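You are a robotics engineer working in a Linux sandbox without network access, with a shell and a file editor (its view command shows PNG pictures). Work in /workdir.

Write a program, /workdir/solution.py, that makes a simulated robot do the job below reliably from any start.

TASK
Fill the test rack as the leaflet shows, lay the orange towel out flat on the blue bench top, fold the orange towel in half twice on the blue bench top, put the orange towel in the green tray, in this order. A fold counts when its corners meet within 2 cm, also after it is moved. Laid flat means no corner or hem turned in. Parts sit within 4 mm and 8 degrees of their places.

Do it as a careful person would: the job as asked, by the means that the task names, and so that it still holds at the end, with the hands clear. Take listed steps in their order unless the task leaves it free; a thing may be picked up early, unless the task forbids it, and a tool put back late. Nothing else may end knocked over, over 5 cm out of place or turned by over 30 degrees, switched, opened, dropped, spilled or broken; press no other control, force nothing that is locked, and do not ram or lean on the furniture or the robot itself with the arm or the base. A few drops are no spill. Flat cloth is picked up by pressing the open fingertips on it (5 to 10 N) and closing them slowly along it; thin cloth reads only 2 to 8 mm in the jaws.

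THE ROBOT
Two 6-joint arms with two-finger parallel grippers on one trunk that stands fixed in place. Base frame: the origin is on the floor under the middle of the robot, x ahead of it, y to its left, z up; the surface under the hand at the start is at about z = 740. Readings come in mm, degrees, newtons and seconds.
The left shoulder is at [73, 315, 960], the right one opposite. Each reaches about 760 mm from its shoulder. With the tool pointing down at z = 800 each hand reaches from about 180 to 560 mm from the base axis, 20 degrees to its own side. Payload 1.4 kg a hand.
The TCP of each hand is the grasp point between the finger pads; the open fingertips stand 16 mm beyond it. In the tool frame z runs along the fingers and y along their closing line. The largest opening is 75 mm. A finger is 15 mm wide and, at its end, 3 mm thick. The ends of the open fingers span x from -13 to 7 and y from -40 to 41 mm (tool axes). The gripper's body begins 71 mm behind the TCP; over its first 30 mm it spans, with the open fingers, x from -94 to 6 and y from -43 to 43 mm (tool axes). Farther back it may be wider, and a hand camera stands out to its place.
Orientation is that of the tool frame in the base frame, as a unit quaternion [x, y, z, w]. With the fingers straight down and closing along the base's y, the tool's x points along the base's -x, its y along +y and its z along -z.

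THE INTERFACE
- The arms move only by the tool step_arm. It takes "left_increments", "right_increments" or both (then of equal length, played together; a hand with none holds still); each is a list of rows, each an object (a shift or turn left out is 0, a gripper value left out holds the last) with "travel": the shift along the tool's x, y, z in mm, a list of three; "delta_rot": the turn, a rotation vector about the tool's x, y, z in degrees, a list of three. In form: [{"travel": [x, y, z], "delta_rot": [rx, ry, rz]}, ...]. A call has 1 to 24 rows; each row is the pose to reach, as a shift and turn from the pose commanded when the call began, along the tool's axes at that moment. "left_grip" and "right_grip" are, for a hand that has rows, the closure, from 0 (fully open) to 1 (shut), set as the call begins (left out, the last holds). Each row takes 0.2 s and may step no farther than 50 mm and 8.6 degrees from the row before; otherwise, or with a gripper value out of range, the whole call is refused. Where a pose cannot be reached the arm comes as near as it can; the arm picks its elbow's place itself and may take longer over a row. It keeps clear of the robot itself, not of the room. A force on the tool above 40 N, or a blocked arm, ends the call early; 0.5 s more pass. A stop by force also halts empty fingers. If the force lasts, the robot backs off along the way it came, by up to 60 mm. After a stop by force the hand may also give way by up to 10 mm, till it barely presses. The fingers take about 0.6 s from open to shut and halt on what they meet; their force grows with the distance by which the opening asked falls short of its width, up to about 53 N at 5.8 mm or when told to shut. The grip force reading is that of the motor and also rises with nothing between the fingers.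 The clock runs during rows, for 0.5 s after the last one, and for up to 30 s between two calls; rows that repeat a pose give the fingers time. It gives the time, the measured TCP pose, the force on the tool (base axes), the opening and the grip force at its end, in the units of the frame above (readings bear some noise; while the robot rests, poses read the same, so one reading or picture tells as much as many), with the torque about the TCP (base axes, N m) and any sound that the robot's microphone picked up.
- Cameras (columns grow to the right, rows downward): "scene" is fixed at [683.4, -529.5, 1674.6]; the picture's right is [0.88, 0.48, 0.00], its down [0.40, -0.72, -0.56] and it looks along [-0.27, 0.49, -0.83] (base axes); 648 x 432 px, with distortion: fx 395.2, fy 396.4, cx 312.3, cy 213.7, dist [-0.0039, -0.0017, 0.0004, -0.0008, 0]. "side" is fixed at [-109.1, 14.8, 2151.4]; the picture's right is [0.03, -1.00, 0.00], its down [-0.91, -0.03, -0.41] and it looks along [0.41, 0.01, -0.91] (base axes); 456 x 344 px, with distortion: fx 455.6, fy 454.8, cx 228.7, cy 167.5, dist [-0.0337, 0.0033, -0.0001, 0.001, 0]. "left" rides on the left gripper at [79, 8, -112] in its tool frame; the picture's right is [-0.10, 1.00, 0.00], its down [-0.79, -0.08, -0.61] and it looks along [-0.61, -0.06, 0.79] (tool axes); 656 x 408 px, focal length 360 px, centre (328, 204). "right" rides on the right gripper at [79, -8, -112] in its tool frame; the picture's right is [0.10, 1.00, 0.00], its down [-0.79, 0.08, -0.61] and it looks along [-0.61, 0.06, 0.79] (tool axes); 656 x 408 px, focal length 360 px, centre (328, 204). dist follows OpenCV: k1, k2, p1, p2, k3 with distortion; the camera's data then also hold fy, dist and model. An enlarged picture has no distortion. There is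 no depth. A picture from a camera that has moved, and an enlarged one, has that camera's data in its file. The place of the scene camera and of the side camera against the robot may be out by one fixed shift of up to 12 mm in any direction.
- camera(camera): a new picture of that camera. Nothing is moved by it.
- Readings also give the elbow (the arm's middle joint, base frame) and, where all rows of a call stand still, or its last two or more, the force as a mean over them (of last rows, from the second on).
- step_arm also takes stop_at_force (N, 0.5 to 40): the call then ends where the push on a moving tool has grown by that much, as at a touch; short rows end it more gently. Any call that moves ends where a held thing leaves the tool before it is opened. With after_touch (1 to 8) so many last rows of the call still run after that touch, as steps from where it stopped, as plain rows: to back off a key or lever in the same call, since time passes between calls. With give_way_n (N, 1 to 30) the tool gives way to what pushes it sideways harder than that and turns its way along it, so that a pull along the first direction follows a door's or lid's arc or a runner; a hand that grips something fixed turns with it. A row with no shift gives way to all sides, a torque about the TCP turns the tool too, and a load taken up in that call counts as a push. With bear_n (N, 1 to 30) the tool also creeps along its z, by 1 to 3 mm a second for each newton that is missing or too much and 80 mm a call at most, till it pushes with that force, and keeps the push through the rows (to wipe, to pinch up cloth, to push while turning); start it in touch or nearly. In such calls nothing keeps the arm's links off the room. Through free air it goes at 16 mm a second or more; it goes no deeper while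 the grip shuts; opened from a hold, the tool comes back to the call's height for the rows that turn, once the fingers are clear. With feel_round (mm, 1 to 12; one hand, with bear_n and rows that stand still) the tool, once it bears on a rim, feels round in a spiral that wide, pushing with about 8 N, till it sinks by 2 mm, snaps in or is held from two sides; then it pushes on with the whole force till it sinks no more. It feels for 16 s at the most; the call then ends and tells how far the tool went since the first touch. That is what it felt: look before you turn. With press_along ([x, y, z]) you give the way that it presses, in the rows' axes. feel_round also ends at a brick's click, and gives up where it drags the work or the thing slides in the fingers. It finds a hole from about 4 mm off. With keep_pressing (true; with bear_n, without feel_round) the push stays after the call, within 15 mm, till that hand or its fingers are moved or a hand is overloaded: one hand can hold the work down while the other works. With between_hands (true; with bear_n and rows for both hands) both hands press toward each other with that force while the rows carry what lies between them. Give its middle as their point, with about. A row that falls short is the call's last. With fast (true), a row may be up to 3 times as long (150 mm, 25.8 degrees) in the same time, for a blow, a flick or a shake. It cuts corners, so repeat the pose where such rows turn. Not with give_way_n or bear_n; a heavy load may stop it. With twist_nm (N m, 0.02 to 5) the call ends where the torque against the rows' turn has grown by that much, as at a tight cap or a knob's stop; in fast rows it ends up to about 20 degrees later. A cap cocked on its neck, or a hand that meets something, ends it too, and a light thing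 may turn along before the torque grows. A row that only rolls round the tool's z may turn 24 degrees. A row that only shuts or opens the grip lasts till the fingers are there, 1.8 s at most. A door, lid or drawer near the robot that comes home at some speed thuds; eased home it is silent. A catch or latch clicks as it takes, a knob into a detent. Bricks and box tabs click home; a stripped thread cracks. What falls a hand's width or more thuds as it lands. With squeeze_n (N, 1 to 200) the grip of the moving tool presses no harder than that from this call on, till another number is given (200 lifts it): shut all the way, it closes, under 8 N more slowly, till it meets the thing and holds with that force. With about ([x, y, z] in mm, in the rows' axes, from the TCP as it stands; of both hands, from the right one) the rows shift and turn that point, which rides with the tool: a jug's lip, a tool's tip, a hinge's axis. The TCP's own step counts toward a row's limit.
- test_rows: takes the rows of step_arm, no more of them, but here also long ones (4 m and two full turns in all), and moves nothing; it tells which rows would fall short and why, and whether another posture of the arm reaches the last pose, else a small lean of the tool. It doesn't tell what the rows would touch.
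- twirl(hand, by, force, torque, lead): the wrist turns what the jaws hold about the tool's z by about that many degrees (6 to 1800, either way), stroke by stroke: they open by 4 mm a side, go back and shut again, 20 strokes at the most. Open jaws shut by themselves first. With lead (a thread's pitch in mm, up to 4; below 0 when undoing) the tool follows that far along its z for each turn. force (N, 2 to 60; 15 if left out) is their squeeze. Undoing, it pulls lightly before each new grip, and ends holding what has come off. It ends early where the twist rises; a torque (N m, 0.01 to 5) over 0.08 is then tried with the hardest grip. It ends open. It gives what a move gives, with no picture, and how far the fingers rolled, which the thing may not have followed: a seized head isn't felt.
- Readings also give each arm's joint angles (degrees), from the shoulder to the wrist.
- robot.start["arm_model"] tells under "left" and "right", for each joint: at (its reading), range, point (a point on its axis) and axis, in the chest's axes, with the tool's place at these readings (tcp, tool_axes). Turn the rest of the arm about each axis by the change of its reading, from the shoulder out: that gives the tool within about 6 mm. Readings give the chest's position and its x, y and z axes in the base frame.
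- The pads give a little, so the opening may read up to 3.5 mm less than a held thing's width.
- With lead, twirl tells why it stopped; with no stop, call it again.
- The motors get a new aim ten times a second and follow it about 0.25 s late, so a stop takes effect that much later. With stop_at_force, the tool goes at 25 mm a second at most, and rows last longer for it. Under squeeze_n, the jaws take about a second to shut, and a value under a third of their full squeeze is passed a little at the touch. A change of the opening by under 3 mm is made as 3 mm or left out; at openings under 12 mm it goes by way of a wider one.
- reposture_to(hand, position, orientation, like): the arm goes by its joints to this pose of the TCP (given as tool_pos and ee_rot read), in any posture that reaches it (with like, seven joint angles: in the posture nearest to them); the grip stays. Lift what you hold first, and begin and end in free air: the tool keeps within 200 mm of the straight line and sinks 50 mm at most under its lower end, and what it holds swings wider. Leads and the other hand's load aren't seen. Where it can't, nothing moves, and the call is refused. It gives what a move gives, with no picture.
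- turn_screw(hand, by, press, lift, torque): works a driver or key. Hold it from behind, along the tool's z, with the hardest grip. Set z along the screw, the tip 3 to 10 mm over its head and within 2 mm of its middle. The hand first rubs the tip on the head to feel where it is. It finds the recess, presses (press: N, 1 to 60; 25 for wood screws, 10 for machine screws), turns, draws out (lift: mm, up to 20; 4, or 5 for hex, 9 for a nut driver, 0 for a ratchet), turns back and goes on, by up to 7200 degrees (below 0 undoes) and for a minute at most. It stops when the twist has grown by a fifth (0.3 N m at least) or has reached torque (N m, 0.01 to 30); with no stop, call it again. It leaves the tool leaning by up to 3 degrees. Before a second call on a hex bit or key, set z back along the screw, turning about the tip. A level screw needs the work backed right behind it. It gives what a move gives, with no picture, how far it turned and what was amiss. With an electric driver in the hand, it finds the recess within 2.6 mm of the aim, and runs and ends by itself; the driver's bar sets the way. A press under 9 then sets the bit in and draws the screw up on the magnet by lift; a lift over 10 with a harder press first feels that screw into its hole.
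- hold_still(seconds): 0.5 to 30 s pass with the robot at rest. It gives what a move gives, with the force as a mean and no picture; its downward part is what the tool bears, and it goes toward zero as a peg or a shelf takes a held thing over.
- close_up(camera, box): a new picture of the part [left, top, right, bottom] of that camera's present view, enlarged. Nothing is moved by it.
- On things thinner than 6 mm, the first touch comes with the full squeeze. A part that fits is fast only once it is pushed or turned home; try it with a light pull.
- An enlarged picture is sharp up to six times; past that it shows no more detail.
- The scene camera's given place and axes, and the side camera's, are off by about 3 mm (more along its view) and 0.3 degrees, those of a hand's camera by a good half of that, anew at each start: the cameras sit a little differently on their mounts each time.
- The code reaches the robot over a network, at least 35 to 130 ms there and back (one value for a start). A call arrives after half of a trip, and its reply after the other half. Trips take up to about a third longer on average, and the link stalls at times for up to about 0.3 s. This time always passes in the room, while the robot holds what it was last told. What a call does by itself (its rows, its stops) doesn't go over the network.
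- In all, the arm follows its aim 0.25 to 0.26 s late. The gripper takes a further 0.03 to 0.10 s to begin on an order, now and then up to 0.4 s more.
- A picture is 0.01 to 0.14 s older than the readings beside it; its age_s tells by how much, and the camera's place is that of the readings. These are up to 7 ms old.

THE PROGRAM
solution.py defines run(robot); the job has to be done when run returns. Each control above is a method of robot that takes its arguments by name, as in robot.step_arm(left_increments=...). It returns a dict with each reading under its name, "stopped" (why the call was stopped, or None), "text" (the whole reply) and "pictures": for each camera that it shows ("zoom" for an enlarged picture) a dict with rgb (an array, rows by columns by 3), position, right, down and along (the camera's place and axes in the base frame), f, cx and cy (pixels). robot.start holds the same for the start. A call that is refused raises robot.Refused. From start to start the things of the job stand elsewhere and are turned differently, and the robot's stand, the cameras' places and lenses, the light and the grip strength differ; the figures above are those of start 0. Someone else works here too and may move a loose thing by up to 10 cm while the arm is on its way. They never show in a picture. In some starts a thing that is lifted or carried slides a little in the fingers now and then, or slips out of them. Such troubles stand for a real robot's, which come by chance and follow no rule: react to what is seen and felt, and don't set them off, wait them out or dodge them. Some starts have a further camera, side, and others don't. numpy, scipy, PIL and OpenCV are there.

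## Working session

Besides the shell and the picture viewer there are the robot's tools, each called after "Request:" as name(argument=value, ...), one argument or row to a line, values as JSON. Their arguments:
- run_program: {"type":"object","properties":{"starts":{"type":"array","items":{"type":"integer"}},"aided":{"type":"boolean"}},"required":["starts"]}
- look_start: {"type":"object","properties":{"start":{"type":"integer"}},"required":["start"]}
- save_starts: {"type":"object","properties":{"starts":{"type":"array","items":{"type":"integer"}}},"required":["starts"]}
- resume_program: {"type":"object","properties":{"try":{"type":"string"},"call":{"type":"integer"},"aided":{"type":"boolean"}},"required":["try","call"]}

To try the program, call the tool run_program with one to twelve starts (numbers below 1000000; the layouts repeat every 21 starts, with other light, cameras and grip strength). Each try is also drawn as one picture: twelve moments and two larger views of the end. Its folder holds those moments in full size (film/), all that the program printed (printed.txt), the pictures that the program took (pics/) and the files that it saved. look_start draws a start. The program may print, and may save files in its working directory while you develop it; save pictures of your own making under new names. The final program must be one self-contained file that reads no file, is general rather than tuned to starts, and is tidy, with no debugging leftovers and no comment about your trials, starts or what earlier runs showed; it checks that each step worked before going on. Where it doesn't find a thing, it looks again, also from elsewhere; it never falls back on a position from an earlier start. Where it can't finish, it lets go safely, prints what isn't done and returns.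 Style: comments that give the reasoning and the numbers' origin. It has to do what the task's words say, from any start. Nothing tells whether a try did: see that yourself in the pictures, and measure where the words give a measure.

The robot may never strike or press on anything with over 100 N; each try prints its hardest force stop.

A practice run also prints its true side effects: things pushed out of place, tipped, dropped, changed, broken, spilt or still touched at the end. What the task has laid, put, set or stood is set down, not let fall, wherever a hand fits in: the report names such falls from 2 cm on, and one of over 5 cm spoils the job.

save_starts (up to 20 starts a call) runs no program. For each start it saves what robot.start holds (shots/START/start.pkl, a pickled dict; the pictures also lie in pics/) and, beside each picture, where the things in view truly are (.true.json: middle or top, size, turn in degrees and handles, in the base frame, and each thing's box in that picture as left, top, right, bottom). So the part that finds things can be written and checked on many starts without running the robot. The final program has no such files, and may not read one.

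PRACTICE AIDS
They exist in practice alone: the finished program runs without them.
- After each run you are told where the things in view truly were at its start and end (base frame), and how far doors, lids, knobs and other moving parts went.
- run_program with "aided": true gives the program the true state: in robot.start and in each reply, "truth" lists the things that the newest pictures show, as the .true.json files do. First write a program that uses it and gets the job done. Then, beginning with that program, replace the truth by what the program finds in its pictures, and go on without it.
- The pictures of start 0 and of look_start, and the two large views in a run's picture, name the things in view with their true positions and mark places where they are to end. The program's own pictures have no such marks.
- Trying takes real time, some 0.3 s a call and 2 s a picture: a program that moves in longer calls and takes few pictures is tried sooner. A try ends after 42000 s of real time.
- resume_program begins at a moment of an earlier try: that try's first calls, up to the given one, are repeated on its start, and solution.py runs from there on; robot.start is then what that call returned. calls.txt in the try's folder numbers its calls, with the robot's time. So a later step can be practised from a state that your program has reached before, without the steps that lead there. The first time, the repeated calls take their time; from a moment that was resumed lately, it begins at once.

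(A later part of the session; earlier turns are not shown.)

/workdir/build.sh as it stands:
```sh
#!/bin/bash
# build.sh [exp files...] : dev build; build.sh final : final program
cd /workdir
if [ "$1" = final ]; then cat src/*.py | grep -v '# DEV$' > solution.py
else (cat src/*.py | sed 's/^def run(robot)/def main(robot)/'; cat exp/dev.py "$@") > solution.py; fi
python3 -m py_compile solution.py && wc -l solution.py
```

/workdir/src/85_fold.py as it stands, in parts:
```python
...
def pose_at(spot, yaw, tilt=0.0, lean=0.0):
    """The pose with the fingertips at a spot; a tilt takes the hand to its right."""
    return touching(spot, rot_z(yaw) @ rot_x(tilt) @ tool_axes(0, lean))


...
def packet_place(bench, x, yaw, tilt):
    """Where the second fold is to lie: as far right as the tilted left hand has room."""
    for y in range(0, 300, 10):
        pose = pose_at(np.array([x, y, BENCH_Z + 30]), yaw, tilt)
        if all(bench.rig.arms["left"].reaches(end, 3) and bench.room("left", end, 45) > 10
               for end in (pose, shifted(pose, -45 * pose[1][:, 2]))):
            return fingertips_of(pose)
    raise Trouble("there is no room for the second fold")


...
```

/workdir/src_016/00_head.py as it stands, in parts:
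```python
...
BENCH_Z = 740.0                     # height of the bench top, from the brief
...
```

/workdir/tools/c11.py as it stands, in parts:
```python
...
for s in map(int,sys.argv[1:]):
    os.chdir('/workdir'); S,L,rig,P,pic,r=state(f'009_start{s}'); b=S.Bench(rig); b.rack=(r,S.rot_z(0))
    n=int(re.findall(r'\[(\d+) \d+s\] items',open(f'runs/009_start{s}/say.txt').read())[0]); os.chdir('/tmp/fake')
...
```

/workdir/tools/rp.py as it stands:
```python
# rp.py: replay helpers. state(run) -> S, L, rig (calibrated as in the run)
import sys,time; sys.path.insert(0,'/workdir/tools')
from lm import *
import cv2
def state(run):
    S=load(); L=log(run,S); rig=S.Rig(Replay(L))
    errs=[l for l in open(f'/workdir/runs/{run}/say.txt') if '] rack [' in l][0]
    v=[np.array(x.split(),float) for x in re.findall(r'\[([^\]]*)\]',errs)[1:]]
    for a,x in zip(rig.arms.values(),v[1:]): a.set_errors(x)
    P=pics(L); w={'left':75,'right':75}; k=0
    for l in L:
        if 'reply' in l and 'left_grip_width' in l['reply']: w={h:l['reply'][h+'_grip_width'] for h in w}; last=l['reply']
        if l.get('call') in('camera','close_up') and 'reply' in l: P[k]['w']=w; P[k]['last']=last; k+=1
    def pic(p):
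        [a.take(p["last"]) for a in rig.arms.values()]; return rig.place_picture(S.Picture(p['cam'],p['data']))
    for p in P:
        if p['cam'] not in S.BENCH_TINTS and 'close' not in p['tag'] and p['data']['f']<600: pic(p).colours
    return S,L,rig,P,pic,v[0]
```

```bash
cd /workdir; python3 - <<'E'
p='src/85_fold.py'; s=open(p).read()
s=s.replace('''    for y in range(0, 300, 10):
        pose = pose_at(np.array([x, y, BENCH_Z + 30]), yaw, tilt)''','''    for ahead, y in itertools.product(range(0, 100, 10), range(60, 240, 10)):
        pose = pose_at(np.array([x + ahead, y, BENCH_Z + 30]), yaw, tilt)''')
open(p,'w').write(s)
E
./build.sh exp/t5.py; ls runs | grep 009; cd tools; time python3 c11.py $(ls ../runs | grep 009 | sed 's/009_start//') 2>&1| awk '/==/{print; p=0} /FOLD2|TROUBLE/{p=1} /OPEN/{p=0} p' | cut -c1-150
```

```text
2387 solution.py
009_start1
009_start10
009_start11
009_start12
009_start13
009_start3
009_start4
009_start5
009_start6
009_start7
009_start8
009_start9
== 1 [510.  25. 740.] [ 629.3 -350.1  740. ] leaflet [764.6  21.  740. ]
FOLD2 100 56 13 55
   took [([504, 23, 764], 10), ([228, -558, 984], 0)] 409 [34, 145] 277
   hang [([650, 349, 980], 36), ([228, -558, 984], 0)] 522 [201, 145] 282
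   laid [([490, 119, 769], 56), ([228, -558, 984], 0)] 358 [37, 145] 288
MOVE 30 30 70
   took [([499, 352, 830], 20), ([466, 142, 772], 41)] 146 [99, 39] 322
   hang [([499, 352, 830], 20), ([629, -167, 965], 41)] 445 [99, 140] 331
   laid [([499, 352, 830], 20), ([629, -437, 774], 41)] 515 [99, 18] 335
TROUBLE the towel lay beyond the left hand's reach
412.5999999999998
== 10 [395.  75. 740.] [ 480.1 -300.4  740. ] leaflet [645.2  77.7 740. ]
FOLD2 35 48 7.5 55
   took [([324, 74, 764], 0), ([228, -558, 984], 0)] 358 [35, 147] 257
   hang [([520, 329, 980], 12), ([228, -558, 984], 0)] 521 [151, 147] 263
   laid [([360, 100, 770], 55), ([228, -558, 984], 0)] 260 [32, 147] 267
MOVE 15 0 70
   took [([422, 295, 830], 20), ([391, 88, 764], 15)] 135 [99, 33] 302
   hang [([422, 295, 830], 20), ([480, -117, 965], 10)] 310 [99, 135] 309
   laid [([422, 295, 830], 20), ([480, -387, 774], 0)] 508 [99, 25] 314
TROUBLE the towel lay beyond the left hand's reach
387.1999999999999
== 11 [420.  25. 740.] [ 530.  -350.6  740. ] leaflet [684.9 -40.  740. ]
FOLD2 68 56 13 55
   took [([382, 24, 765], 0), ([228, -558, 984], 0)] 343 [35, 145] 260
   hang [([528, 329, 980], 16), ([228, -558, 984], 0)] 521 [248, 145] 265
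   laid [([367, 99, 769], 55), ([228, -558, 984], 0)] 266 [38, 145] 270
MOVE 15 0 70
   took [([403, 312, 830], 20), ([373, 106, 764], 15)] 132 [99, 33] 304
   hang [([403, 312, 830], 20), ([530, -167, 965], 18)] 387 [99, 132] 312
   laid [([403, 312, 830], 20), ([530, -437, 774], 2)] 511 [99, 25] 317
TROUBLE the towel lay beyond the left hand's reach
389.99999999999994
== 12 [460.  75. 740.] [ 578.2 -300.5  740. ] leaflet [733.3  51.6 740. ]
FOLD2 68 56 7.5 55
   took [([422, 74, 765], 0), ([228, -558, 984], 0)] 406 [35, 146] 252
   hang [([568, 339, 979], 24), ([228, -558, 984], 0)] 521 [174, 146] 257
   laid [([408, 109, 770], 55), ([228, -558, 984], 0)] 305 [38, 146] 262
MOVE 15 0 56
   took [([443, 322, 830], 20), ([409, 111, 762], 18)] 133 [99, 31] 298
   hang [([443, 322, 830], 20), ([578, -117, 965], 30)] 349 [99, 200] 305
   laid [([443, 322, 830], 20), ([578, -387, 774], 10)] 509 [99, 25] 310
TROUBLE the towel lay beyond the left hand's reach
383.8
== 13 [395. 225. 740.] [ 428.5 -149.7  740. ] leaflet [616.3  72.8 740. ]
FOLD2 100 56 7.5 55
   took [([390, 223, 765], 0), ([228, -558, 984], 0)] 513 [35, 147] 263
   hang [([535, 349, 979], 14), ([228, -558, 984], 0)] 522 [56, 147] 267
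   laid [([375, 120, 769], 55), ([228, -558, 984], 0)] 286 [18, 147] 272
MOVE 30 30 70
   took [([383, 352, 830], 20), ([350, 143, 772], 30)] 162 [99, 41] 308
   hang [([383, 352, 830], 20), ([428, 33, 965], 30)] 236 [99, 168] 315
   laid [([383, 352, 830], 20), ([428, -236, 774], 30)] 510 [99, 20] 319
TROUBLE the hem that lies open ends at neither hand
^^^^^^
  File "/workdir/solution.py", line 2051, in open_up
    raise Trouble("the hem that lies open ends at neither hand")
sol.Trouble: the hem that lies open ends at neither hand

During handling of the above exception, another exception occurred:

Traceback (most recent call last):
  File "/workdir/tools/c11.py", line 51, in <module>
    try: S.towel(b)
         ~~~~~~~^^^
  File "/workdir/solution.py", line 2381, in towel
    o = spread_towel(bench, place)
  File "/workdir/solution.py", line 2125, in spread_towel
    say("TROUBLE", trouble)  # DEV
    ~~~^^^^^^^^^^^^^^^^^^^^
  File "/workdir/tools/c11.py", line 35, in say
    else: raise SystemExit
          ^^^^^^^^^^^^^^^^
SystemExit

407.6000000000001
== 3 [395.  75. 740.] [ 479.  -301.3  740. ] leaflet [647.6 -38.5 740. ]
FOLD2 35 48 13 55
   took [([324, 74, 765], 0), ([228, -558, 984], 0)] 358 [35, 145] 258
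   hang [([520, 329, 980], 14), ([228, -558, 984], 0)] 521 [138, 145] 264
   laid [([359, 100, 769], 55), ([228, -558, 984], 0)] 260 [38, 145] 268
MOVE 30 15 70
   took [([422, 295, 830], 20), ([389, 85, 772], 30)] 162 [99, 41] 303
   hang [([422, 295, 830], 20), ([479, -118, 965], 18)] 324 [99, 168] 310
   laid [([422, 295, 830], 20), ([478, -388, 774], 15)] 510 [99, 23] 315
TROUBLE the towel lay beyond the left hand's reach
388.1999999999999
== 4 [465.  75. 740.] [ 581.4 -302.   740. ] leaflet [713.2 -17.2 740. ]
FOLD2 68 48 7.5 55
   took [([428, 74, 764], 0), ([228, -558, 984], 0)] 409 [35, 143] 257
   hang [([573, 329, 979], 22), ([228, -558, 984], 0)] 521 [167, 143] 262
   laid [([413, 99, 769], 55), ([228, -558, 984], 0)] 302 [38, 143] 267
MOVE 30 15 70
   took [([448, 313, 830], 20), ([415, 103, 772], 34)] 152 [99, 40] 301
   hang [([448, 313, 830], 20), ([581, -119, 965], 31)] 355 [99, 168] 309
   laid [([448, 313, 830], 20), ([581, -389, 773], 22)] 511 [99, 23] 314
TROUBLE the towel lay beyond the left hand's reach
387.2
== 5 [415.  25. 740.] [ 527.8 -349.7  740. ] leaflet [711.9   0.7 740. ]
FOLD2 68 48 7.5 55
   took [([375, 24, 765], 0), ([228, -558, 984], 0)] 339 [35, 147] 264
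   hang [([523, 329, 980], 14), ([228, -558, 984], 0)] 521 [187, 147] 270
   laid [([362, 100, 770], 55), ([228, -558, 984], 0)] 262 [37, 147] 274
MOVE 15 0 56
   took [([398, 313, 830], 20), ([363, 100, 762], 16)] 138 [99, 31] 308
   hang [([398, 313, 830], 20), ([527, -166, 964], 20)] 386 [99, 201] 316
   laid [([398, 313, 830], 20), ([527, -436, 773], 4)] 511 [99, 25] 321
TROUBLE the towel lay beyond the left hand's reach
393.8
== 6 [465.  25. 740.] [ 579.7 -350.8  740. ] leaflet [741.9 -40.1 740. ]
FOLD2 100 48 13 55
   took [([458, 23, 764], 2), ([228, -558, 984], 0)] 387 [35, 141] 266
   hang [([605, 329, 979], 28), ([228, -558, 984], 0)] 521 [163, 141] 271
   laid [([444, 100, 770], 55), ([228, -558, 984], 0)] 322 [37, 141] 276
MOVE 30 30 70
   took [([453, 332, 830], 20), ([420, 123, 772], 38)] 148 [99, 39] 312
   hang [([453, 332, 830], 20), ([579, -167, 964], 38)] 426 [99, 195] 320
   laid [([453, 332, 830], 20), ([579, -437, 773], 38)] 515 [99, 18] 324
TROUBLE the towel lay beyond the left hand's reach
398.0000000000001
== 7 [460.  75. 740.] [ 581.5 -301.9  740. ] leaflet [740.1  -8.8 740. ]
FOLD2 100 48 13 55
   took [([454, 74, 765], 0), ([228, -558, 984], 0)] 425 [35, 147] 253
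   hang [([600, 329, 980], 28), ([228, -558, 984], 0)] 521 [220, 147] 258
   laid [([439, 100, 769], 55), ([228, -558, 984], 0)] 321 [38, 147] 264
MOVE 30 15 56
   took [([449, 332, 830], 20), ([412, 117, 768], 34)] 159 [99, 36] 300
   hang [([449, 332, 830], 20), ([581, -118, 965], 33)] 373 [99, 164] 307
   laid [([449, 332, 830], 20), ([581, -388, 773], 22)] 512 [99, 23] 312
TROUBLE the towel lay beyond the left hand's reach
385.39999999999986
== 8 [465.  75. 740.] [ 582.  -299.4  740. ] leaflet [740.1  24.  740. ]
FOLD2 35 56 7.5 55
   took [([395, 73, 765], 0), ([228, -558, 984], 0)] 391 [35, 142] 257
   hang [([540, 329, 979], 18), ([228, -558, 984], 0)] 521 [178, 142] 262
   laid [([379, 100, 769], 55), ([228, -558, 984], 0)] 276 [38, 142] 267
MOVE 30 15 56
   took [([442, 295, 830], 20), ([406, 80, 768], 33)] 160 [99, 36] 300
   hang [([442, 295, 830], 20), ([581, -116, 965], 32)] 338 [99, 200] 308
   laid [([442, 295, 830], 20), ([582, -386, 774], 20)] 510 [99, 23] 313
TROUBLE the towel lay beyond the left hand's reach
386.4
== 9 [465.  75. 740.] [ 582.1 -301.2  740. ] leaflet [738.9   3.9 740. ]
FOLD2 68 56 7.5 55
   took [([426, 74, 765], 0), ([228, -558, 983], 0)] 408 [35, 147] 251
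   hang [([573, 339, 980], 26), ([228, -558, 983], 0)] 521 [239, 147] 256
   laid [([413, 110, 769], 55), ([228, -558, 983], 0)] 309 [38, 147] 261
MOVE 15 0 70
   took [([448, 323, 830], 20), ([417, 116, 764], 20)] 125 [99, 32] 296
   hang [([448, 323, 830], 20), ([582, -118, 965], 32)] 348 [99, 175] 304
   laid [([448, 323, 830], 20), ([582, -388, 774], 14)] 509 [99, 25] 309
TROUBLE the towel lay beyond the left hand's reach
382.19999999999993
real	1m20.478s
user	1m20.733s
sys	0m1.112s
```

Request:
run_program(
  starts=[105,106,107,108,109,110,112,115,118,119,121,124],
  aided=true,
)

```text
start 105: the program ran to its end; ended at 762 s after 382 calls; force stops 0; side effects: kit acidity on the floor; kit ammonia on the floor; kit nitrite on the floor; kit vial on the floor; kit cup on the floor; picture: runs/017_start105/film.png
truly, at the start (base frame, mm): acidity test bottle middle [392.0, 314.0, 776.0], turned -128.0 degrees; sample vial middle [426.0, 520.0, 770.0], turned -171.0 degrees; ammonia test bottle middle [397.0, 372.0, 776.0], turned 100.0 degrees; sample vial middle [285.0, 208.0, 770.0], turned -103.0 degrees; nitrite test bottle middle [321.0, 422.0, 776.0], turned -164.0 degrees; sample vial middle [501.0, 118.0, 770.0], turned 124.0 degrees; sample cup middle [360.0, 111.0, 765.0], turned 174.0 degrees; orange towel middle [586.0, 337.0, 762.0], its own corners [[588.0, 374.0, 743.0], [655.0, 268.0, 744.0], [582.0, 230.0, 769.0], [496.0, 429.0, 743.0]], 29% lying open; blue bench top top [615.0, -10.0, 740.0], turned -90.0 degrees; green tray top [530.0, -350.0, 744.0], turned -90.0 degrees; test rack middle [345.0, -330.0, 754.0], turned -90.0 degrees
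truly, at the end (base frame, mm): acidity test bottle middle [232.0, 670.0, 13.0], turned -27.0 degrees; sample vial middle [426.0, 520.0, 770.0], turned -171.0 degrees; sample vial middle [286.0, 203.0, 750.0], turned -89.0 degrees; orange towel middle [414.0, 183.0, 753.0], its own corners [[461.0, 303.0, 743.0], [454.0, 269.0, 746.0], [432.0, 243.0, 742.0], [454.0, 309.0, 748.0]], 29% lying open; blue bench top top [615.0, -10.0, 740.0], turned -90.0 degrees; green tray top [530.0, -350.0, 744.0], turned -90.0 degrees; test rack middle [345.0, -330.0, 754.0], turned -90.0 degrees; towel tray middle [530.0, -350.0, 755.0], turned -90.0 degrees
Trying again: the hem that lies open ends at neither hand.
Trying again: the hem that lies open ends at neither hand.

start 106: the program ran to its end; ended at 779 s after 362 calls; force stops 0; side effects: kit acidity on the floor; kit vial on the floor; kit vial on the floor; kit nitrite on the floor; kit vial on the floor; kit cup on the floor; picture: runs/017_start106/film.png
truly, at the start (base frame, mm): acidity test bottle middle [476.0, 261.0, 776.0], turned 53.0 degrees; sample vial middle [406.0, 388.0, 770.0], turned -119.0 degrees; ammonia test bottle middle [444.0, 504.0, 776.0], turned -142.0 degrees; sample vial middle [396.0, 260.0, 770.0], turned -59.0 degrees; nitrite test bottle middle [482.0, 329.0, 776.0], turned -44.0 degrees; sample vial middle [426.0, 136.0, 770.0], turned 92.0 degrees; sample cup middle [548.0, 114.0, 765.0], turned -94.0 degrees; orange towel middle [693.0, 331.0, 762.0], its own corners [[703.0, 366.0, 743.0], [755.0, 250.0, 744.0], [684.0, 229.0, 778.0], [619.0, 435.0, 744.0]], 28% lying open; blue bench top top [715.0, -10.0, 740.0], turned -90.0 degrees; green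 tray top [630.0, -350.0, 744.0], turned -90.0 degrees; test rack middle [445.0, -330.0, 754.0], turned -90.0 degrees
truly, at the end (base frame, mm): sample vial middle [301.0, 34.0, 10.0], turned -74.0 degrees; ammonia test bottle middle [444.0, 504.0, 776.0], turned -142.0 degrees; sample cup middle [213.0, -1210.0, 17.0], turned 82.0 degrees; orange towel middle [613.0, -385.0, 759.0], its own corners [[581.0, -261.0, 751.0], [571.0, -279.0, 747.0], [556.0, -323.0, 747.0], [571.0, -278.0, 767.0]], 25% lying open; blue bench top top [715.0, -10.0, 740.0], turned -90.0 degrees; green tray top [630.0, -350.0, 744.0], turned -90.0 degrees; test rack middle [445.0, -330.0, 754.0], turned -90.0 degrees
Trying again: the right hand has caught both flaps.
Trying again: the hem that lies open ends at neither hand.

start 107: the program ran to its end; ended at 840 s after 409 calls; force stops 0; side effects: kit acidity on the floor; kit vial on the floor; kit ammonia on the floor; kit nitrite on the floor; kit vial on the floor; kit cup on the floor; picture: runs/017_start107/film.png
truly, at the start (base frame, mm): acidity test bottle middle [346.0, 180.0, 776.0], turned 147.0 degrees; sample vial middle [256.0, 543.0, 770.0], turned -137.0 degrees; ammonia test bottle middle [334.0, 466.0, 776.0], turned -174.0 degrees; sample vial middle [322.0, 677.0, 770.0], turned 18.0 degrees; nitrite test bottle middle [279.0, 426.0, 776.0], turned 30.0 degrees; sample vial middle [295.0, 317.0, 770.0], turned 164.0 degrees; sample cup middle [356.0, 570.0, 765.0], turned 17.0 degrees; orange towel middle [499.0, 417.0, 762.0], its own corners [[495.0, 453.0, 743.0], [576.0, 357.0, 743.0], [509.0, 313.0, 776.0], [395.0, 492.0, 743.0]], 28% lying open; blue bench top top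 [565.0, 140.0, 740.0], turned -90.0 degrees; green tray top [480.0, -200.0, 744.0], turned -90.0 degrees; test rack middle [295.0, -180.0, 754.0], turned -90.0 degrees; towel tray middle [480.0, -200.0, 755.0], turned -90.0 degrees
truly, at the end (base frame, mm): sample vial middle [322.0, 677.0, 770.0], turned 18.0 degrees; sample vial middle [475.0, 284.0, 10.0], turned -60.0 degrees; orange towel middle [389.0, 171.0, 743.0], its own corners [[521.0, -29.0, 743.0], [491.0, 358.0, 743.0], [252.0, 369.0, 744.0], [249.0, -19.0, 743.0]], 99% lying open; blue bench top top [565.0, 140.0, 740.0], turned -90.0 degrees; green tray top [480.0, -200.0, 744.0], turned -90.0 degrees; test strip pack middle [280.0, -895.0, 756.0], turned -89.0 degrees; barley pellet pack middle [365.0, -895.0, 759.0], turned -89.0 degrees
Trying again: the hem that lies open ends at neither hand.
Trying again: the right hand can't get at the towel's corner.
Trying again: the hem that lies open ends at neither hand.

start 108: the program ran to its end; ended at 817 s after 390 calls; force stops 0; side effects: kit acidity on the floor; kit ammonia on the floor; kit vial on the floor; kit nitrite on the floor; kit vial on the floor; picture: runs/017_start108/film.png
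truly, at the start (base frame, mm): acidity test bottle middle [320.0, 118.0, 776.0], turned 98.0 degrees; sample vial middle [312.0, 366.0, 770.0], turned -126.0 degrees; ammonia test bottle middle [368.0, 273.0, 776.0], turned -117.0 degrees; sample vial middle [250.0, 183.0, 770.0], turned 18.0 degrees; nitrite test bottle middle [246.0, 306.0, 776.0], turned 120.0 degrees; sample vial middle [360.0, 526.0, 770.0], turned 39.0 degrees; sample cup middle [266.0, 545.0, 765.0], turned -128.0 degrees; orange towel middle [521.0, 330.0, 762.0], its own corners [[524.0, 367.0, 743.0], [600.0, 263.0, 743.0], [531.0, 225.0, 767.0], [423.0, 412.0, 743.0]], 28% lying open; blue bench top top [565.0, 40.0, 740.0], turned -90.0 degrees; green tray top [480.0, -300.0, 744.0], turned -90.0 degrees; test rack middle [295.0, -280.0, 754.0], turned -90.0 degrees; towel tray middle [480.0, -300.0, 755.0], turned -90.0 degrees
truly, at the end (base frame, mm): nitrite test bottle middle [-291.0, 141.0, 13.0], turned -130.0 degrees; sample cup middle [266.0, 545.0, 765.0], turned -128.0 degrees; orange towel middle [480.0, 91.0, 748.0], its own corners [[400.0, -34.0, 767.0], [524.0, 319.0, 770.0], [327.0, 207.0, 743.0], [444.0, -97.0, 750.0]], 58% lying open; blue bench top top [565.0, 40.0, 740.0], turned -90.0 degrees; green tray top [480.0, -300.0, 744.0], turned -90.0 degrees; test rack middle [295.0, -280.0, 754.0], turned -90.0 degrees; towel tray middle [480.0, -300.0, 755.0], turned -90.0 degrees
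Trying again: a move ended early: stopped in row 9 (right hand): the held thing left the tool; the commanded pose is now the measured one.
Trying again: the right hand has caught both flaps.

start 109: the program ran to its end; ended at 851 s after 411 calls; force stops 0; side effects: kit acidity on the floor; kit vial on the floor; kit ammonia on the floor; kit vial on the floor; kit vial on the floor; kit cup on the floor; picture: runs/017_start109/film.png
truly, at the start (base frame, mm): acidity test bottle middle [462.0, 262.0, 776.0], turned -80.0 degrees; sample vial middle [420.0, 462.0, 770.0], turned 144.0 degrees; ammonia test bottle middle [367.0, 101.0, 776.0], turned 87.0 degrees; sample vial middle [423.0, 201.0, 770.0], turned -64.0 degrees; nitrite test bottle middle [472.0, 547.0, 776.0], turned 40.0 degrees; sample vial middle [391.0, 532.0, 770.0], turned -61.0 degrees; sample cup middle [347.0, 365.0, 765.0], turned -15.0 degrees; orange towel middle [604.0, 316.0, 761.0], its own corners [[612.0, 355.0, 743.0], [672.0, 245.0, 744.0], [606.0, 212.0, 775.0], [521.0, 414.0, 743.0]], 29% lying open; blue bench top top [665.0, 40.0, 740.0], turned -90.0 degrees; green tray top [580.0, -300.0, 744.0], turned -90.0 degrees; test rack middle [395.0, -280.0, 754.0], turned -90.0 degrees
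truly, at the end (base frame, mm): acidity test bottle middle [-121.0, 465.0, 13.0], turned 32.0 degrees; nitrite test bottle middle [472.0, 547.0, 776.0], turned 40.0 degrees; orange towel middle [439.0, 67.0, 746.0], its own corners [[554.0, 262.0, 749.0], [563.0, -134.0, 746.0], [334.0, -115.0, 762.0], [316.0, 259.0, 743.0]], 82% lying open; blue bench top top [665.0, 40.0, 740.0], turned -90.0 degrees; green tray top [580.0, -300.0, 744.0], turned -90.0 degrees; test rack middle [395.0, -280.0, 754.0], turned -90.0 degrees
Trying again: the hem that lies open ends at neither hand.

start 110: the program ran to its end; ended at 796 s after 379 calls; force stops 0; side effects: kit acidity on the floor; kit ammonia on the floor; kit vial on the floor; kit nitrite on the floor; kit vial on the floor; kit cup on the floor; picture: runs/017_start110/film.png
truly, at the start (base frame, mm): acidity test bottle middle [274.0, 206.0, 776.0], turned 4.0 degrees; sample vial middle [358.0, 500.0, 770.0], turned -143.0 degrees; ammonia test bottle middle [393.0, 420.0, 776.0], turned 23.0 degrees; sample vial middle [388.0, 197.0, 770.0], turned -143.0 degrees; nitrite test bottle middle [326.0, 398.0, 776.0], turned -82.0 degrees; sample vial middle [452.0, 145.0, 770.0], turned 159.0 degrees; sample cup middle [391.0, 123.0, 765.0], turned -116.0 degrees; orange towel middle [486.0, 238.0, 761.0], its own corners [[498.0, 267.0, 743.0], [546.0, 149.0, 743.0], [466.0, 154.0, 799.0], [413.0, 343.0, 743.0]], 31% lying open; blue bench top top [615.0, -10.0, 740.0], turned -90.0 degrees; green tray top [530.0, -350.0, 744.0], turned -90.0 degrees; test rack middle [345.0, -330.0, 754.0], turned -90.0 degrees
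truly, at the end (base frame, mm): sample vial middle [358.0, 500.0, 770.0], turned -143.0 degrees; nitrite test bottle middle [296.0, 299.0, 13.0], turned 20.0 degrees; orange towel middle [376.0, 14.0, 747.0], its own corners [[308.0, -181.0, 752.0], [321.0, 215.0, 746.0], [332.0, 214.0, 743.0], [319.0, -183.0, 743.0]], 51% lying open; blue bench top top [615.0, -10.0, 740.0], turned -90.0 degrees; green tray top [530.0, -350.0, 744.0], turned -90.0 degrees; test rack middle [345.0, -330.0, 754.0], turned -90.0 degrees; towel tray middle [530.0, -350.0, 755.0], turned -90.0 degrees
Trying again: the towel has not unfolded as it hung.
Trying again: the hem that lies open ends at neither hand.

start 112: the program ran to its end; ended at 676 s after 314 calls; force stops 0; side effects: kit acidity on the floor; kit vial on the floor; kit ammonia on the floor; kit nitrite on the floor; kit cup on the floor; picture: runs/017_start112/film.png
truly, at the start (base frame, mm): acidity test bottle middle [392.0, 423.0, 776.0], turned -3.0 degrees; sample vial middle [344.0, 184.0, 770.0], turned -156.0 degrees; ammonia test bottle middle [473.0, 205.0, 776.0], turned -54.0 degrees; sample vial middle [558.0, 615.0, 770.0], turned -9.0 degrees; nitrite test bottle middle [386.0, 126.0, 776.0], turned -167.0 degrees; sample vial middle [523.0, 502.0, 770.0], turned 45.0 degrees; sample cup middle [355.0, 370.0, 765.0], turned 155.0 degrees; orange towel middle [573.0, 321.0, 762.0], its own corners [[575.0, 358.0, 743.0], [651.0, 258.0, 743.0], [594.0, 215.0, 750.0], [477.0, 400.0, 743.0]], 30% lying open; blue bench top top [665.0, 40.0, 740.0], turned -90.0 degrees; green tray top [580.0, -300.0, 744.0], turned -90.0 degrees; test rack middle [395.0, -280.0, 754.0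], turned -90.0 degrees
truly, at the end (base frame, mm): acidity test bottle middle [237.0, 417.0, 13.0], turned 178.0 degrees; sample vial middle [190.0, 607.0, 10.0], turned -20.0 degrees; ammonia test bottle middle [234.0, 655.0, 13.0], turned 16.0 degrees; sample vial middle [558.0, 615.0, 770.0], turned -9.0 degrees; nitrite test bottle middle [236.0, 531.0, 13.0], turned 49.0 degrees; sample vial middle [121.0, 182.0, 56.0], turned 19.0 degrees; orange towel middle [481.0, 75.0, 745.0], its own corners [[620.0, 260.0, 744.0], [604.0, -104.0, 743.0], [346.0, -118.0, 744.0], [364.0, 280.0, 743.0]], 89% lying open; blue bench top top [665.0, 40.0, 740.0], turned -90.0 degrees; green tray top [580.0, -300.0, 744.0], turned -90.0 degrees; test rack middle [395.0, -280.0, 754.0], turned -90.0 degrees
Trying again: the hem that lies open ends at neither hand.
Trying again: the right hand has caught more than a corner.

start 115: the program ran to its end; ended at 825 s after 387 calls; force stops 1, the hardest at 42 N; side effects: kit acidity on the floor; kit vial on the floor; kit ammonia on the floor; kit nitrite on the floor; kit vial on the floor; kit cup on the floor; picture: runs/017_start115/film.png
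truly, at the start (base frame, mm): acidity test bottle middle [225.0, 126.0, 776.0], turned -117.0 degrees; sample vial middle [259.0, 460.0, 770.0], turned 159.0 degrees; ammonia test bottle middle [340.0, 409.0, 776.0], turned -32.0 degrees; sample vial middle [253.0, 317.0, 770.0], turned 8.0 degrees; nitrite test bottle middle [441.0, 515.0, 776.0], turned 59.0 degrees; sample vial middle [461.0, 207.0, 770.0], turned 161.0 degrees; sample cup middle [351.0, 296.0, 765.0], turned 107.0 degrees; orange towel middle [511.0, 342.0, 761.0], its own corners [[515.0, 373.0, 743.0], [585.0, 258.0, 743.0], [536.0, 230.0, 759.0], [428.0, 428.0, 743.0]], 29% lying open; blue bench top top [565.0, 40.0, 740.0], turned -90.0 degrees; green tray top [480.0, -300.0, 744.0], turned -90.0 degrees; test rack middle [295.0, -280.0, 754.0], turned -90.0 degrees; towel tray middle [480.0, -300.0, 755.0], turned -90.0 degrees
truly, at the end (base frame, mm): sample vial middle [256.0, 318.0, 750.0], turned 23.0 degrees; orange towel middle [415.0, 188.0, 756.0], its own corners [[455.0, 7.0, 743.0], [341.0, 239.0, 770.0], [333.0, 308.0, 757.0], [389.0, 20.0, 744.0]], 32% lying open; blue bench top top [565.0, 40.0, 740.0], turned -90.0 degrees; green tray top [480.0, -300.0, 744.0], turned -90.0 degrees; test rack middle [295.0, -280.0, 754.0], turned -90.0 degrees; towel tray middle [480.0, -300.0, 755.0], turned -90.0 degrees
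Trying again: the towel has not unfolded as it hung.
Trying again: no corner of the towel lay free.
Trying again: no corner of the towel lay free.
Trying again: no corner of the towel lay free.

start 118: the program ran to its end; ended at 840 s after 397 calls; force stops 1, the hardest at 40 N; side effects: kit acidity on the floor; kit vial on the floor; kit nitrite on the floor; kit cup on the floor; picture: runs/017_start118/film.png
truly, at the start (base frame, mm): acidity test bottle middle [400.0, 319.0, 776.0], turned -92.0 degrees; sample vial middle [218.0, 647.0, 770.0], turned 97.0 degrees; ammonia test bottle middle [263.0, 638.0, 776.0], turned 92.0 degrees; sample vial middle [317.0, 596.0, 770.0], turned 66.0 degrees; nitrite test bottle middle [266.0, 244.0, 776.0], turned 164.0 degrees; sample vial middle [194.0, 238.0, 770.0], turned 86.0 degrees; sample cup middle [279.0, 416.0, 765.0], turned -15.0 degrees; orange towel middle [446.0, 458.0, 762.0], its own corners [[443.0, 495.0, 743.0], [523.0, 397.0, 744.0], [455.0, 357.0, 777.0], [343.0, 534.0, 743.0]], 27% lying open; blue bench top top [515.0, 190.0, 740.0], turned -90.0 degrees; green tray top [430.0, -150.0, 744.0], turned -90.0 degrees; test rack middle [245.0, -130.0, 754.0], turned -90.0 degrees; towel tray middle [430.0, -150.0, 755.0], turned -90.0 degrees
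truly, at the end (base frame, mm): ammonia test bottle middle [283.0, 727.0, 753.0], turned -159.0 degrees; sample vial middle [279.0, 804.0, 750.0], turned 110.0 degrees; sample vial middle [194.0, 238.0, 770.0], turned 86.0 degrees; sample cup middle [-662.0, 610.0, 17.0], turned 87.0 degrees; orange towel middle [436.0, 412.0, 752.0], its own corners [[444.0, 204.0, 750.0], [404.0, 377.0, 770.0], [370.0, 617.0, 743.0], [351.0, 332.0, 752.0]], 42% lying open; blue bench top top [515.0, 190.0, 740.0], turned -90.0 degrees; green tray top [430.0, -150.0, 744.0], turned -90.0 degrees; test strip pack middle [230.0, -845.0, 756.0], turned -89.0 degrees; barley pellet pack middle [315.0, -845.0, 759.0], turned -89.0 degrees; liner patch pack middle [400.0, -845.0, 753.0], turned -91.0 degrees
Trying again: the hem that lies open ends at neither hand.
Trying again: the right hand has caught more than a corner.
Trying again: the towel has not unfolded as it hung.
Trying again: the towel has not unfolded as it hung.
Trying again: the right hand can't get at the towel's corner.
Trying again: the right hand can't get at the towel's corner.

start 119: the program ran to its end; ended at 678 s after 331 calls; force stops 0; side effects: kit acidity on the floor; kit ammonia on the floor; kit vial on the floor; kit nitrite on the floor; kit vial on the floor; picture: runs/017_start119/film.png
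truly, at the start (base frame, mm): acidity test bottle middle [353.0, 457.0, 776.0], turned 111.0 degrees; sample vial middle [449.0, 605.0, 770.0], turned -144.0 degrees; ammonia test bottle middle [464.0, 219.0, 776.0], turned 105.0 degrees; sample vial middle [423.0, 321.0, 770.0], turned 82.0 degrees; nitrite test bottle middle [329.0, 140.0, 776.0], turned -63.0 degrees; sample vial middle [387.0, 553.0, 770.0], turned -111.0 degrees; sample cup middle [334.0, 255.0, 765.0], turned 17.0 degrees; orange towel middle [586.0, 375.0, 762.0], its own corners [[586.0, 407.0, 743.0], [651.0, 301.0, 744.0], [578.0, 271.0, 775.0], [493.0, 462.0, 743.0]], 27% lying open; blue bench top top [615.0, 90.0, 740.0], turned -90.0 degrees; green tray top [530.0, -250.0, 744.0], turned -90.0 degrees; test rack middle [345.0, -230.0, 754.0], turned -90.0 degrees; towel tray middle [530.0, -250.0, 755.0], turned -90.0 degrees
truly, at the end (base frame, mm): sample vial middle [449.0, 605.0, 770.0], turned -144.0 degrees; sample vial middle [396.0, 235.0, 10.0], turned 56.0 degrees; orange towel middle [416.0, 130.0, 751.0], its own corners [[313.0, 320.0, 745.0], [287.0, -61.0, 743.0], [562.0, -52.0, 743.0], [525.0, 303.0, 743.0]], 87% lying open; blue bench top top [615.0, 90.0, 740.0], turned -90.0 degrees; green tray top [530.0, -250.0, 744.0], turned -90.0 degrees; test rack middle [345.0, -230.0, 754.0], turned -90.0 degrees
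Trying again: the hem that lies open ends at neither hand.
Trying again: the hem that lies open ends at neither hand.

start 121: the program ran to its end; ended at 859 s after 424 calls; force stops 1, the hardest at 40 N; side effects: kit acidity on the floor; kit vial on the floor; kit ammonia on the floor; kit vial on the floor; kit vial on the floor; picture: runs/017_start121/film.png
truly, at the start (base frame, mm): acidity test bottle middle [298.0, 208.0, 776.0], turned -50.0 degrees; sample vial middle [296.0, 142.0, 770.0], turned 97.0 degrees; ammonia test bottle middle [365.0, 426.0, 776.0], turned -80.0 degrees; sample vial middle [258.0, 400.0, 770.0], turned 90.0 degrees; nitrite test bottle middle [294.0, 582.0, 776.0], turned -147.0 degrees; sample vial middle [311.0, 481.0, 770.0], turned -57.0 degrees; sample cup middle [262.0, 305.0, 765.0], turned -43.0 degrees; orange towel middle [517.0, 315.0, 761.0], its own corners [[515.0, 346.0, 742.0], [581.0, 241.0, 744.0], [508.0, 212.0, 772.0], [423.0, 398.0, 743.0]], 28% lying open; blue bench top top [565.0, 40.0, 740.0], turned -90.0 degrees; green tray top [480.0, -300.0, 744.0], turned -90.0 degrees; test rack middle [295.0, -280.0, 754.0], turned -90.0 degrees; towel tray middle [480.0, -300.0, 755.0], turned -90.0 degrees
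truly, at the end (base frame, mm): acidity test bottle middle [260.0, 561.0, 13.0], turned -105.0 degrees; sample vial middle [168.0, 515.0, 10.0], turned 7.0 degrees; nitrite test bottle middle [294.0, 582.0, 776.0], turned -147.0 degrees; sample cup middle [264.0, 307.0, 765.0], turned -44.0 degrees; orange towel middle [357.0, 68.0, 748.0], its own corners [[309.0, 267.0, 745.0], [304.0, -131.0, 743.0], [287.0, -128.0, 754.0], [302.0, 267.0, 751.0]], 49% lying open; blue bench top top [565.0, 40.0, 740.0], turned -90.0 degrees; green tray top [480.0, -300.0, 744.0], turned -90.0 degrees; test rack middle [295.0, -280.0, 754.0], turned -90.0 degrees; towel tray middle [480.0, -300.0, 755.0], turned -90.0 degrees
Trying again: the hem that lies open ends at neither hand.

start 124: the program ran to its end; ended at 739 s after 362 calls; force stops 0; side effects: kit acidity on the floor; kit vial on the floor; kit ammonia on the floor; kit vial on the floor; kit nitrite on the floor; kit vial on the floor; picture: runs/017_start124/film.png
truly, at the start (base frame, mm): acidity test bottle middle [490.0, 496.0, 776.0], turned -177.0 degrees; sample vial middle [392.0, 472.0, 770.0], turned -17.0 degrees; ammonia test bottle middle [471.0, 264.0, 776.0], turned 117.0 degrees; sample vial middle [351.0, 121.0, 770.0], turned 71.0 degrees; nitrite test bottle middle [371.0, 365.0, 776.0], turned 150.0 degrees; sample vial middle [424.0, 349.0, 770.0], turned -2.0 degrees; sample cup middle [328.0, 184.0, 765.0], turned -134.0 degrees; orange towel middle [639.0, 321.0, 760.0], its own corners [[654.0, 358.0, 743.0], [688.0, 242.0, 744.0], [605.0, 206.0, 745.0], [582.0, 435.0, 743.0]], 30% lying open; blue bench top top [665.0, 40.0, 740.0], turned -90.0 degrees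; green tray top [580.0, -300.0, 744.0], turned -90.0 degrees; test rack middle [395.0, -280.0, 754.0], turned -90.0 degrees
truly, at the end (base frame, mm): orange towel middle [553.0, 118.0, 752.0], its own corners [[582.0, 312.0, 784.0], [509.0, -46.0, 760.0], [530.0, -73.0, 758.0], [579.0, 304.0, 762.0]], 37% lying open; blue bench top top [665.0, 40.0, 740.0], turned -90.0 degrees; green tray top [580.0, -300.0, 744.0], turned -90.0 degrees; test rack middle [395.0, -280.0, 754.0], turned -90.0 degrees
Trying again: the hem that lies open ends at neither hand.
Trying again: the hem that lies open ends at neither hand.
```

```bash
cd /workdir; cat tools/f1.py; python3 tools/f1.py 017 | cut -c1-170
```

```text
# f1.py run: one line per OPEN / REFINE cycle: pinches and the outcome
import sys,re,glob
for d in sorted(glob.glob(f'/workdir/runs/{sys.argv[1]}_start*')):
    out=[]
    for l in open(d+'/say.txt'):
        m=re.match(r'\[(\d+) (\d+)s\] +(.*)',l)
        if not m: continue
        n,t,x=m.groups(); w=x.split()
        if w[0] in('OPEN','REFINE','FETCH'): out.append(f'\n  {n} '+' '.join(w[:2]).replace('[',''))
        elif w[0]=='RELEASE': out.append('rel'+w[1])
        elif w[0]=='pinch': out.append(f"{w[1][0].upper()}c{w[3]}@{w[4]}w{w[-2]}{'' if w[-1]=='True' else 'X'}")
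        elif w[0]=='snap' and w[1]=='laid': out.append('~'+re.search(r'\]\] ([\d.]+)',x).group(1))
        elif w[0]=='TROUBLE': out.append('T:'+' '.join(w[1:])[-22:])
        elif w[0]=='RECT' and w[1]=='flat': out.append('=> '+x[x.find('true')+5:])
    print(d[-8:],*out)
start105 
  81 OPEN Lc3@30w7.0 ~0.4 Rc1@3w3.5 ~0.53 Rc2@4w4.7 ~0.69 => [364 261 288 255] 0.78 
  141 OPEN Lc3@31w7.0 ~0.48 Rc1@4w3.5 ~0.47 Rc2@4w4.3 ~0.7 => [380 262 282 252] 0.79 
  198 OPEN Lc3@31w7.0 ~0.39 Rc1@3w3.5 ~0.49 T:n ends at neither hand => [375 263 287 231] 0.55 
  249 OPEN Lc0@2w4.7 ~0.37 Rc1@66w5.5 ~0.67 T:n ends at neither hand => [361 117 392 194] 0.74 
  298 REFINE -1. Lc3@3w3.9 Rc2@3w4.3 ~0.82 => [397 279 367 264] 0.96 ~0.48 ~0.28
start106 
  79 OPEN Lc3@34w6.8 ~0.41 Rc1@51w6.5 ~0.47 Rc2@6w7.5 T: has caught both flaps => [334 131 317 194] 0.51 
  134 REFINE 1. Lc3@69w2.7 Rc1@87w4.8 ~0.47 => [355 153 293 179] 0.57 
  166 OPEN Lc0@4w4.1 ~0.42 Rc1@57w4.8 ~0.65 T:n ends at neither hand => [390  71 389 209] 0.7 
  214 REFINE -1. Lc3@4w3.7 Rc2@5w4.4 ~0.76 => [391 231 361 262] 0.81 
  247 REFINE 1. Lc0@9w5.1 Rc1@6w3.1 ~0.84 => [382 273 395 267] 0.97 ~0.47 ~0.27 ~0.23
start107 
  81 OPEN Lc3@35w6.8 ~0.42 Rc1@11w4.4 ~0.5 Rc2@16w4.4 ~0.73 => [353 275 284 253] 0.85 
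  142 OPEN Lc3@40w7.6 ~0.32 Rc1@13w6.0 ~0.54 T:n ends at neither hand => [388 153 366 268] 0.65 
  192 REFINE -1. Lc0@0w4.4 Rc1@8w3.6 ~0.85 => [383 274 395 269] 0.98 ~0.48 T:catch the folded towel 
  272 OPEN Lc0@3w6.8 ~0.39 T: at the towel's corner => [267  45 306  31] 0.41 
  303 OPEN Lc1@2w4.0 ~0.49 Rc3@26w5.6 ~0.49 T:n ends at neither hand => [379 266 344 270] 0.6 
  351 OPEN Lc2@2w4.4 ~0.51 Rc0@78w5.4 ~0.5 Rc3@4w4.2 ~0.84 => [388 239 388 272] 0.99
start108 
  83 OPEN Lc3@31w4.3 ~0.42 Rc1@5w3.7 ~0.5 Rc2@4w4.2 ~0.76 => [370 274 345 262] 0.91 
  142 REFINE -1. Lc3@18w4.0 Rc2@4w4.5 ~0.82 => [395 274 387 266] 0.99 ~0.47 T:ed early: out of reach 
  215 OPEN Lc3@3w4.2 ~0.5 Rc1@11w6.6 ~0.5 Rc2@3w4.3 ~0.83 T:ed early: out of reach 
  286 OPEN Lc3@1w4.3 ~0.5 Rc1@3w3.5 T:s now the measured one => [269 145 136  18] 0.38 
  326 OPEN Lc3@50w9.8 Lc1@6w4.0 ~0.35 Rc3@72w8.0 ~0.51 Rc0@7w7.7 T: has caught both flaps => [374 228 325  78] 0.58
start109 
  82 OPEN Lc3@35w4.0 ~0.44 Rc1@6w3.4 ~0.54 Rc2@5w4.5 ~0.76 => [384 266 326 261] 0.82 
  142 OPEN Lc3@3w4.0 ~0.42 Rc1@43w8.3 ~0.53 T:n ends at neither hand => [355 140 378 273] 0.6 
  193 REFINE 1. Lc3@4w3.1 Rc1@81w5.4 ~0.51 => [327 128 388 203] 0.61 
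  223 OPEN Lc3@4w4.9 ~0.45 Rc1@6w3.4 ~0.45 Rc2@4w4.3 ~0.76 => [391 277 388 177] 0.87 
  287 REFINE 1. Lc0@5w4.1 Rc1@3w3.4 ~0.83 => [383 277 398 264] 0.96 
  316 REFINE -1. Lc3@1w3.8 Rc2@4w4.1 ~0.81 => [398 242 385 276] 0.94 
  347 OPEN Lc3@1w4.1 ~0.39 Rc1@6w4.0 ~0.53 Rc2@2w4.3 ~0.77 => [396 230 374 238] 0.82
start110 
  80 OPEN Lc3@36w7.1 ~0.31 T:ot unfolded as it hung => [181  41 254 141] 0.33 
  110 OPEN Lc0@74w9.9 Lc1@47w5.8 ~0.35 Rc0@6w4.4 ~0.48 T:n ends at neither hand => [372 209 390 237] 0.58 
  169 REFINE -1. Lc1@1w3.4 Rc0@32w6.5 ~0.67 => [392 278 327 151] 0.83 
  207 REFINE -1. Lc1@1w3.7 Rc0@6w6.8 ~0.73 => [390 274 345 161] 0.85 
  239 REFINE -1. Lc1@2w3.7 Rc0@4w4.8 ~0.79 => [383 275 371 208] 0.95 
  273 OPEN Lc1@1w3.7 ~0.52 Rc3@15w7.8 ~0.52 Rc0@4w4.4 ~0.86 => [388 271 399 277] 0.99 ~0.49 T:catch the folded towel
start112 
  82 OPEN Lc3@38w5.8 ~0.45 Rc1@3w3.4 ~0.54 Rc2@4w4.3 ~0.72 => [372 256 352 191] 0.79 
  139 OPEN Lc0@2w6.5 ~0.46 Rc2@5w4.3 ~0.56 T:n ends at neither hand => [383 229 374 268] 0.58 
  189 REFINE -1. Lc3@2w5.1 Rc2@35w7.9 T:ght more than a corner => [380 213 375 264] 0.59 
  215 OPEN Lc0@2w6.8 Lc3@1w4.0 ~0.45 Rc1@51w7.6 ~0.47 Rc2@5w4.3 ~0.77 => [392 259 385 230] 0.89 
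  286 REFINE 1. Lc0@16w5.2 Rc1@5w3.9 ~0.78 => [364 258 398 256] 0.89
start115 
  88 OPEN Lc3@30w4.7 ~0.39 Rc1@7w3.6 ~0.54 Rc2@6w4.1 ~0.83 => [396 261 368 268] 0.95 ~0.48 ~0.27 T:s now the measured one 
  219 OPEN Lc3@4w8.5 ~0.23 T:ot unfolded as it hung => [ 50 108 132  31] 0.25 
  248 OPEN Lc2@115w8.6 Lc2@156w8.8 Lc3@5w8.8 ~0.2 T: of the towel lay free => [37 30 87 80] 0.25 
  294 OPEN Lc3@126w10.1 Lc3@122w11.5 Lc1@3w13.7 ~0.21 T: of the towel lay free => [33 24 46 44] 0.23 
  340 OPEN Lc3@133w7.6 Lc1@77w11.0 Lc3@130w13.7 ~0.29 T: of the towel lay free => [259  70 293  67] 0.32
start118 
  91 OPEN Lc3@35w4.2 ~0.39 Rc1@3w3.4 ~0.54 Rc2@3w4.2 ~0.83 T:y there; nothing moved 
  171 OPEN Lc0@1w4.8 ~0.55 Rc2@4w4.5 ~0.52 T:n ends at neither hand => [372 239 379 272] 0.62 
  226 REFINE -1. Lc3@3w3.9 Rc2@41w7.6 T:ght more than a corner => [366 220 378 265] 0.61 
  254 OPEN Lc1@1w3.9 ~0.28 T:ot unfolded as it hung => [250 206  78 109] 0.29 
  283 OPEN Lc2@6w7.8 Lc0@72w8.1 Lc1@2w4.8 ~0.25 T:ot unfolded as it hung => [280 210  65 129] 0.27 
  328 OPEN Lc0@36w5.0 ~0.31 T: at the towel's corner => [185 202 180 228] 0.33 
  357 OPEN Lc0@97w6.7 Lc2@4w5.0 ~0.35 T: at the towel's corner => [178 243 285 158] 0.42
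start119 
  79 OPEN Lc3@33w3.7 ~0.39 Rc1@10w4.1 ~0.48 T:n ends at neither hand => [311 243 342 259] 0.52 
  134 OPEN Lc2@1w4.1 ~0.35 Rc0@9w4.4 ~0.46 Rc3@6w3.4 ~0.65 => [206 234 334 277] 0.71 
  195 OPEN Lc2@7w8.8 ~0.4 Rc0@31w4.8 ~0.35 T:n ends at neither hand => [314 137 306 165] 0.42 
  244 OPEN Lc0@7w5.4 ~0.33 Rc2@7w4.4 ~0.47 Rc1@7w3.7 ~0.79 => [343 278 370 222] 0.87 
  302 REFINE 1. Lc3@18w4.1 Rc2@4w4.4 ~0.78 => [381 275 356 212] 0.87
start121 
  86 OPEN Lc3@33w3.6 ~0.42 Rc1@8w3.8 ~0.54 Rc2@5w4.3 ~0.77 => [368 269 367 223] 0.86 
  144 OPEN Lc0@5w4.1 ~0.44 Rc2@4w4.6 ~0.57 T:n ends at neither hand => [381 259 381 271] 0.61 
  196 REFINE -1. Lc3@3w3.6 Rc2@9w6.2 ~0.75 => [352 198 381 276] 0.91 
  229 REFINE -1. Lc3@2w4.1 Rc2@4w4.3 ~0.81 => [398 259 387 272] 0.97 ~0.48 ~0.27 
  321 OPEN Lc3@4w5.3 ~0.5 Rc1@4w3.6 ~0.55 Rc2@4w4.6 ~0.84 => [398 271 389 271] 0.98 ~0.48 T:catch the folded towel
start124 
  92 OPEN Lc3@32w7.2 ~0.37 Rc1@4w3.2 ~0.46 T:n ends at neither hand => [366 239 276 203] 0.51 
  144 OPEN Lc0@2w4.3 ~0.37 Rc1@117w6.5 ~0.52 Rc1@4w4.7 ~0.4 => [362 129 202 254] 0.45 
  203 OPEN Lc0@6w5.8 ~0.35 Rc2@60w6.8 ~0.46 Rc1@5w3.2 ~0.82 => [385 271 397 267] 0.98 ~0.49 T:catch the folded towel 
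  315 OPEN Lc0@5w5.0 ~0.38 Rc2@8w5.8 ~0.35 T:n ends at neither hand => [366  34 380  23] 0.37
```

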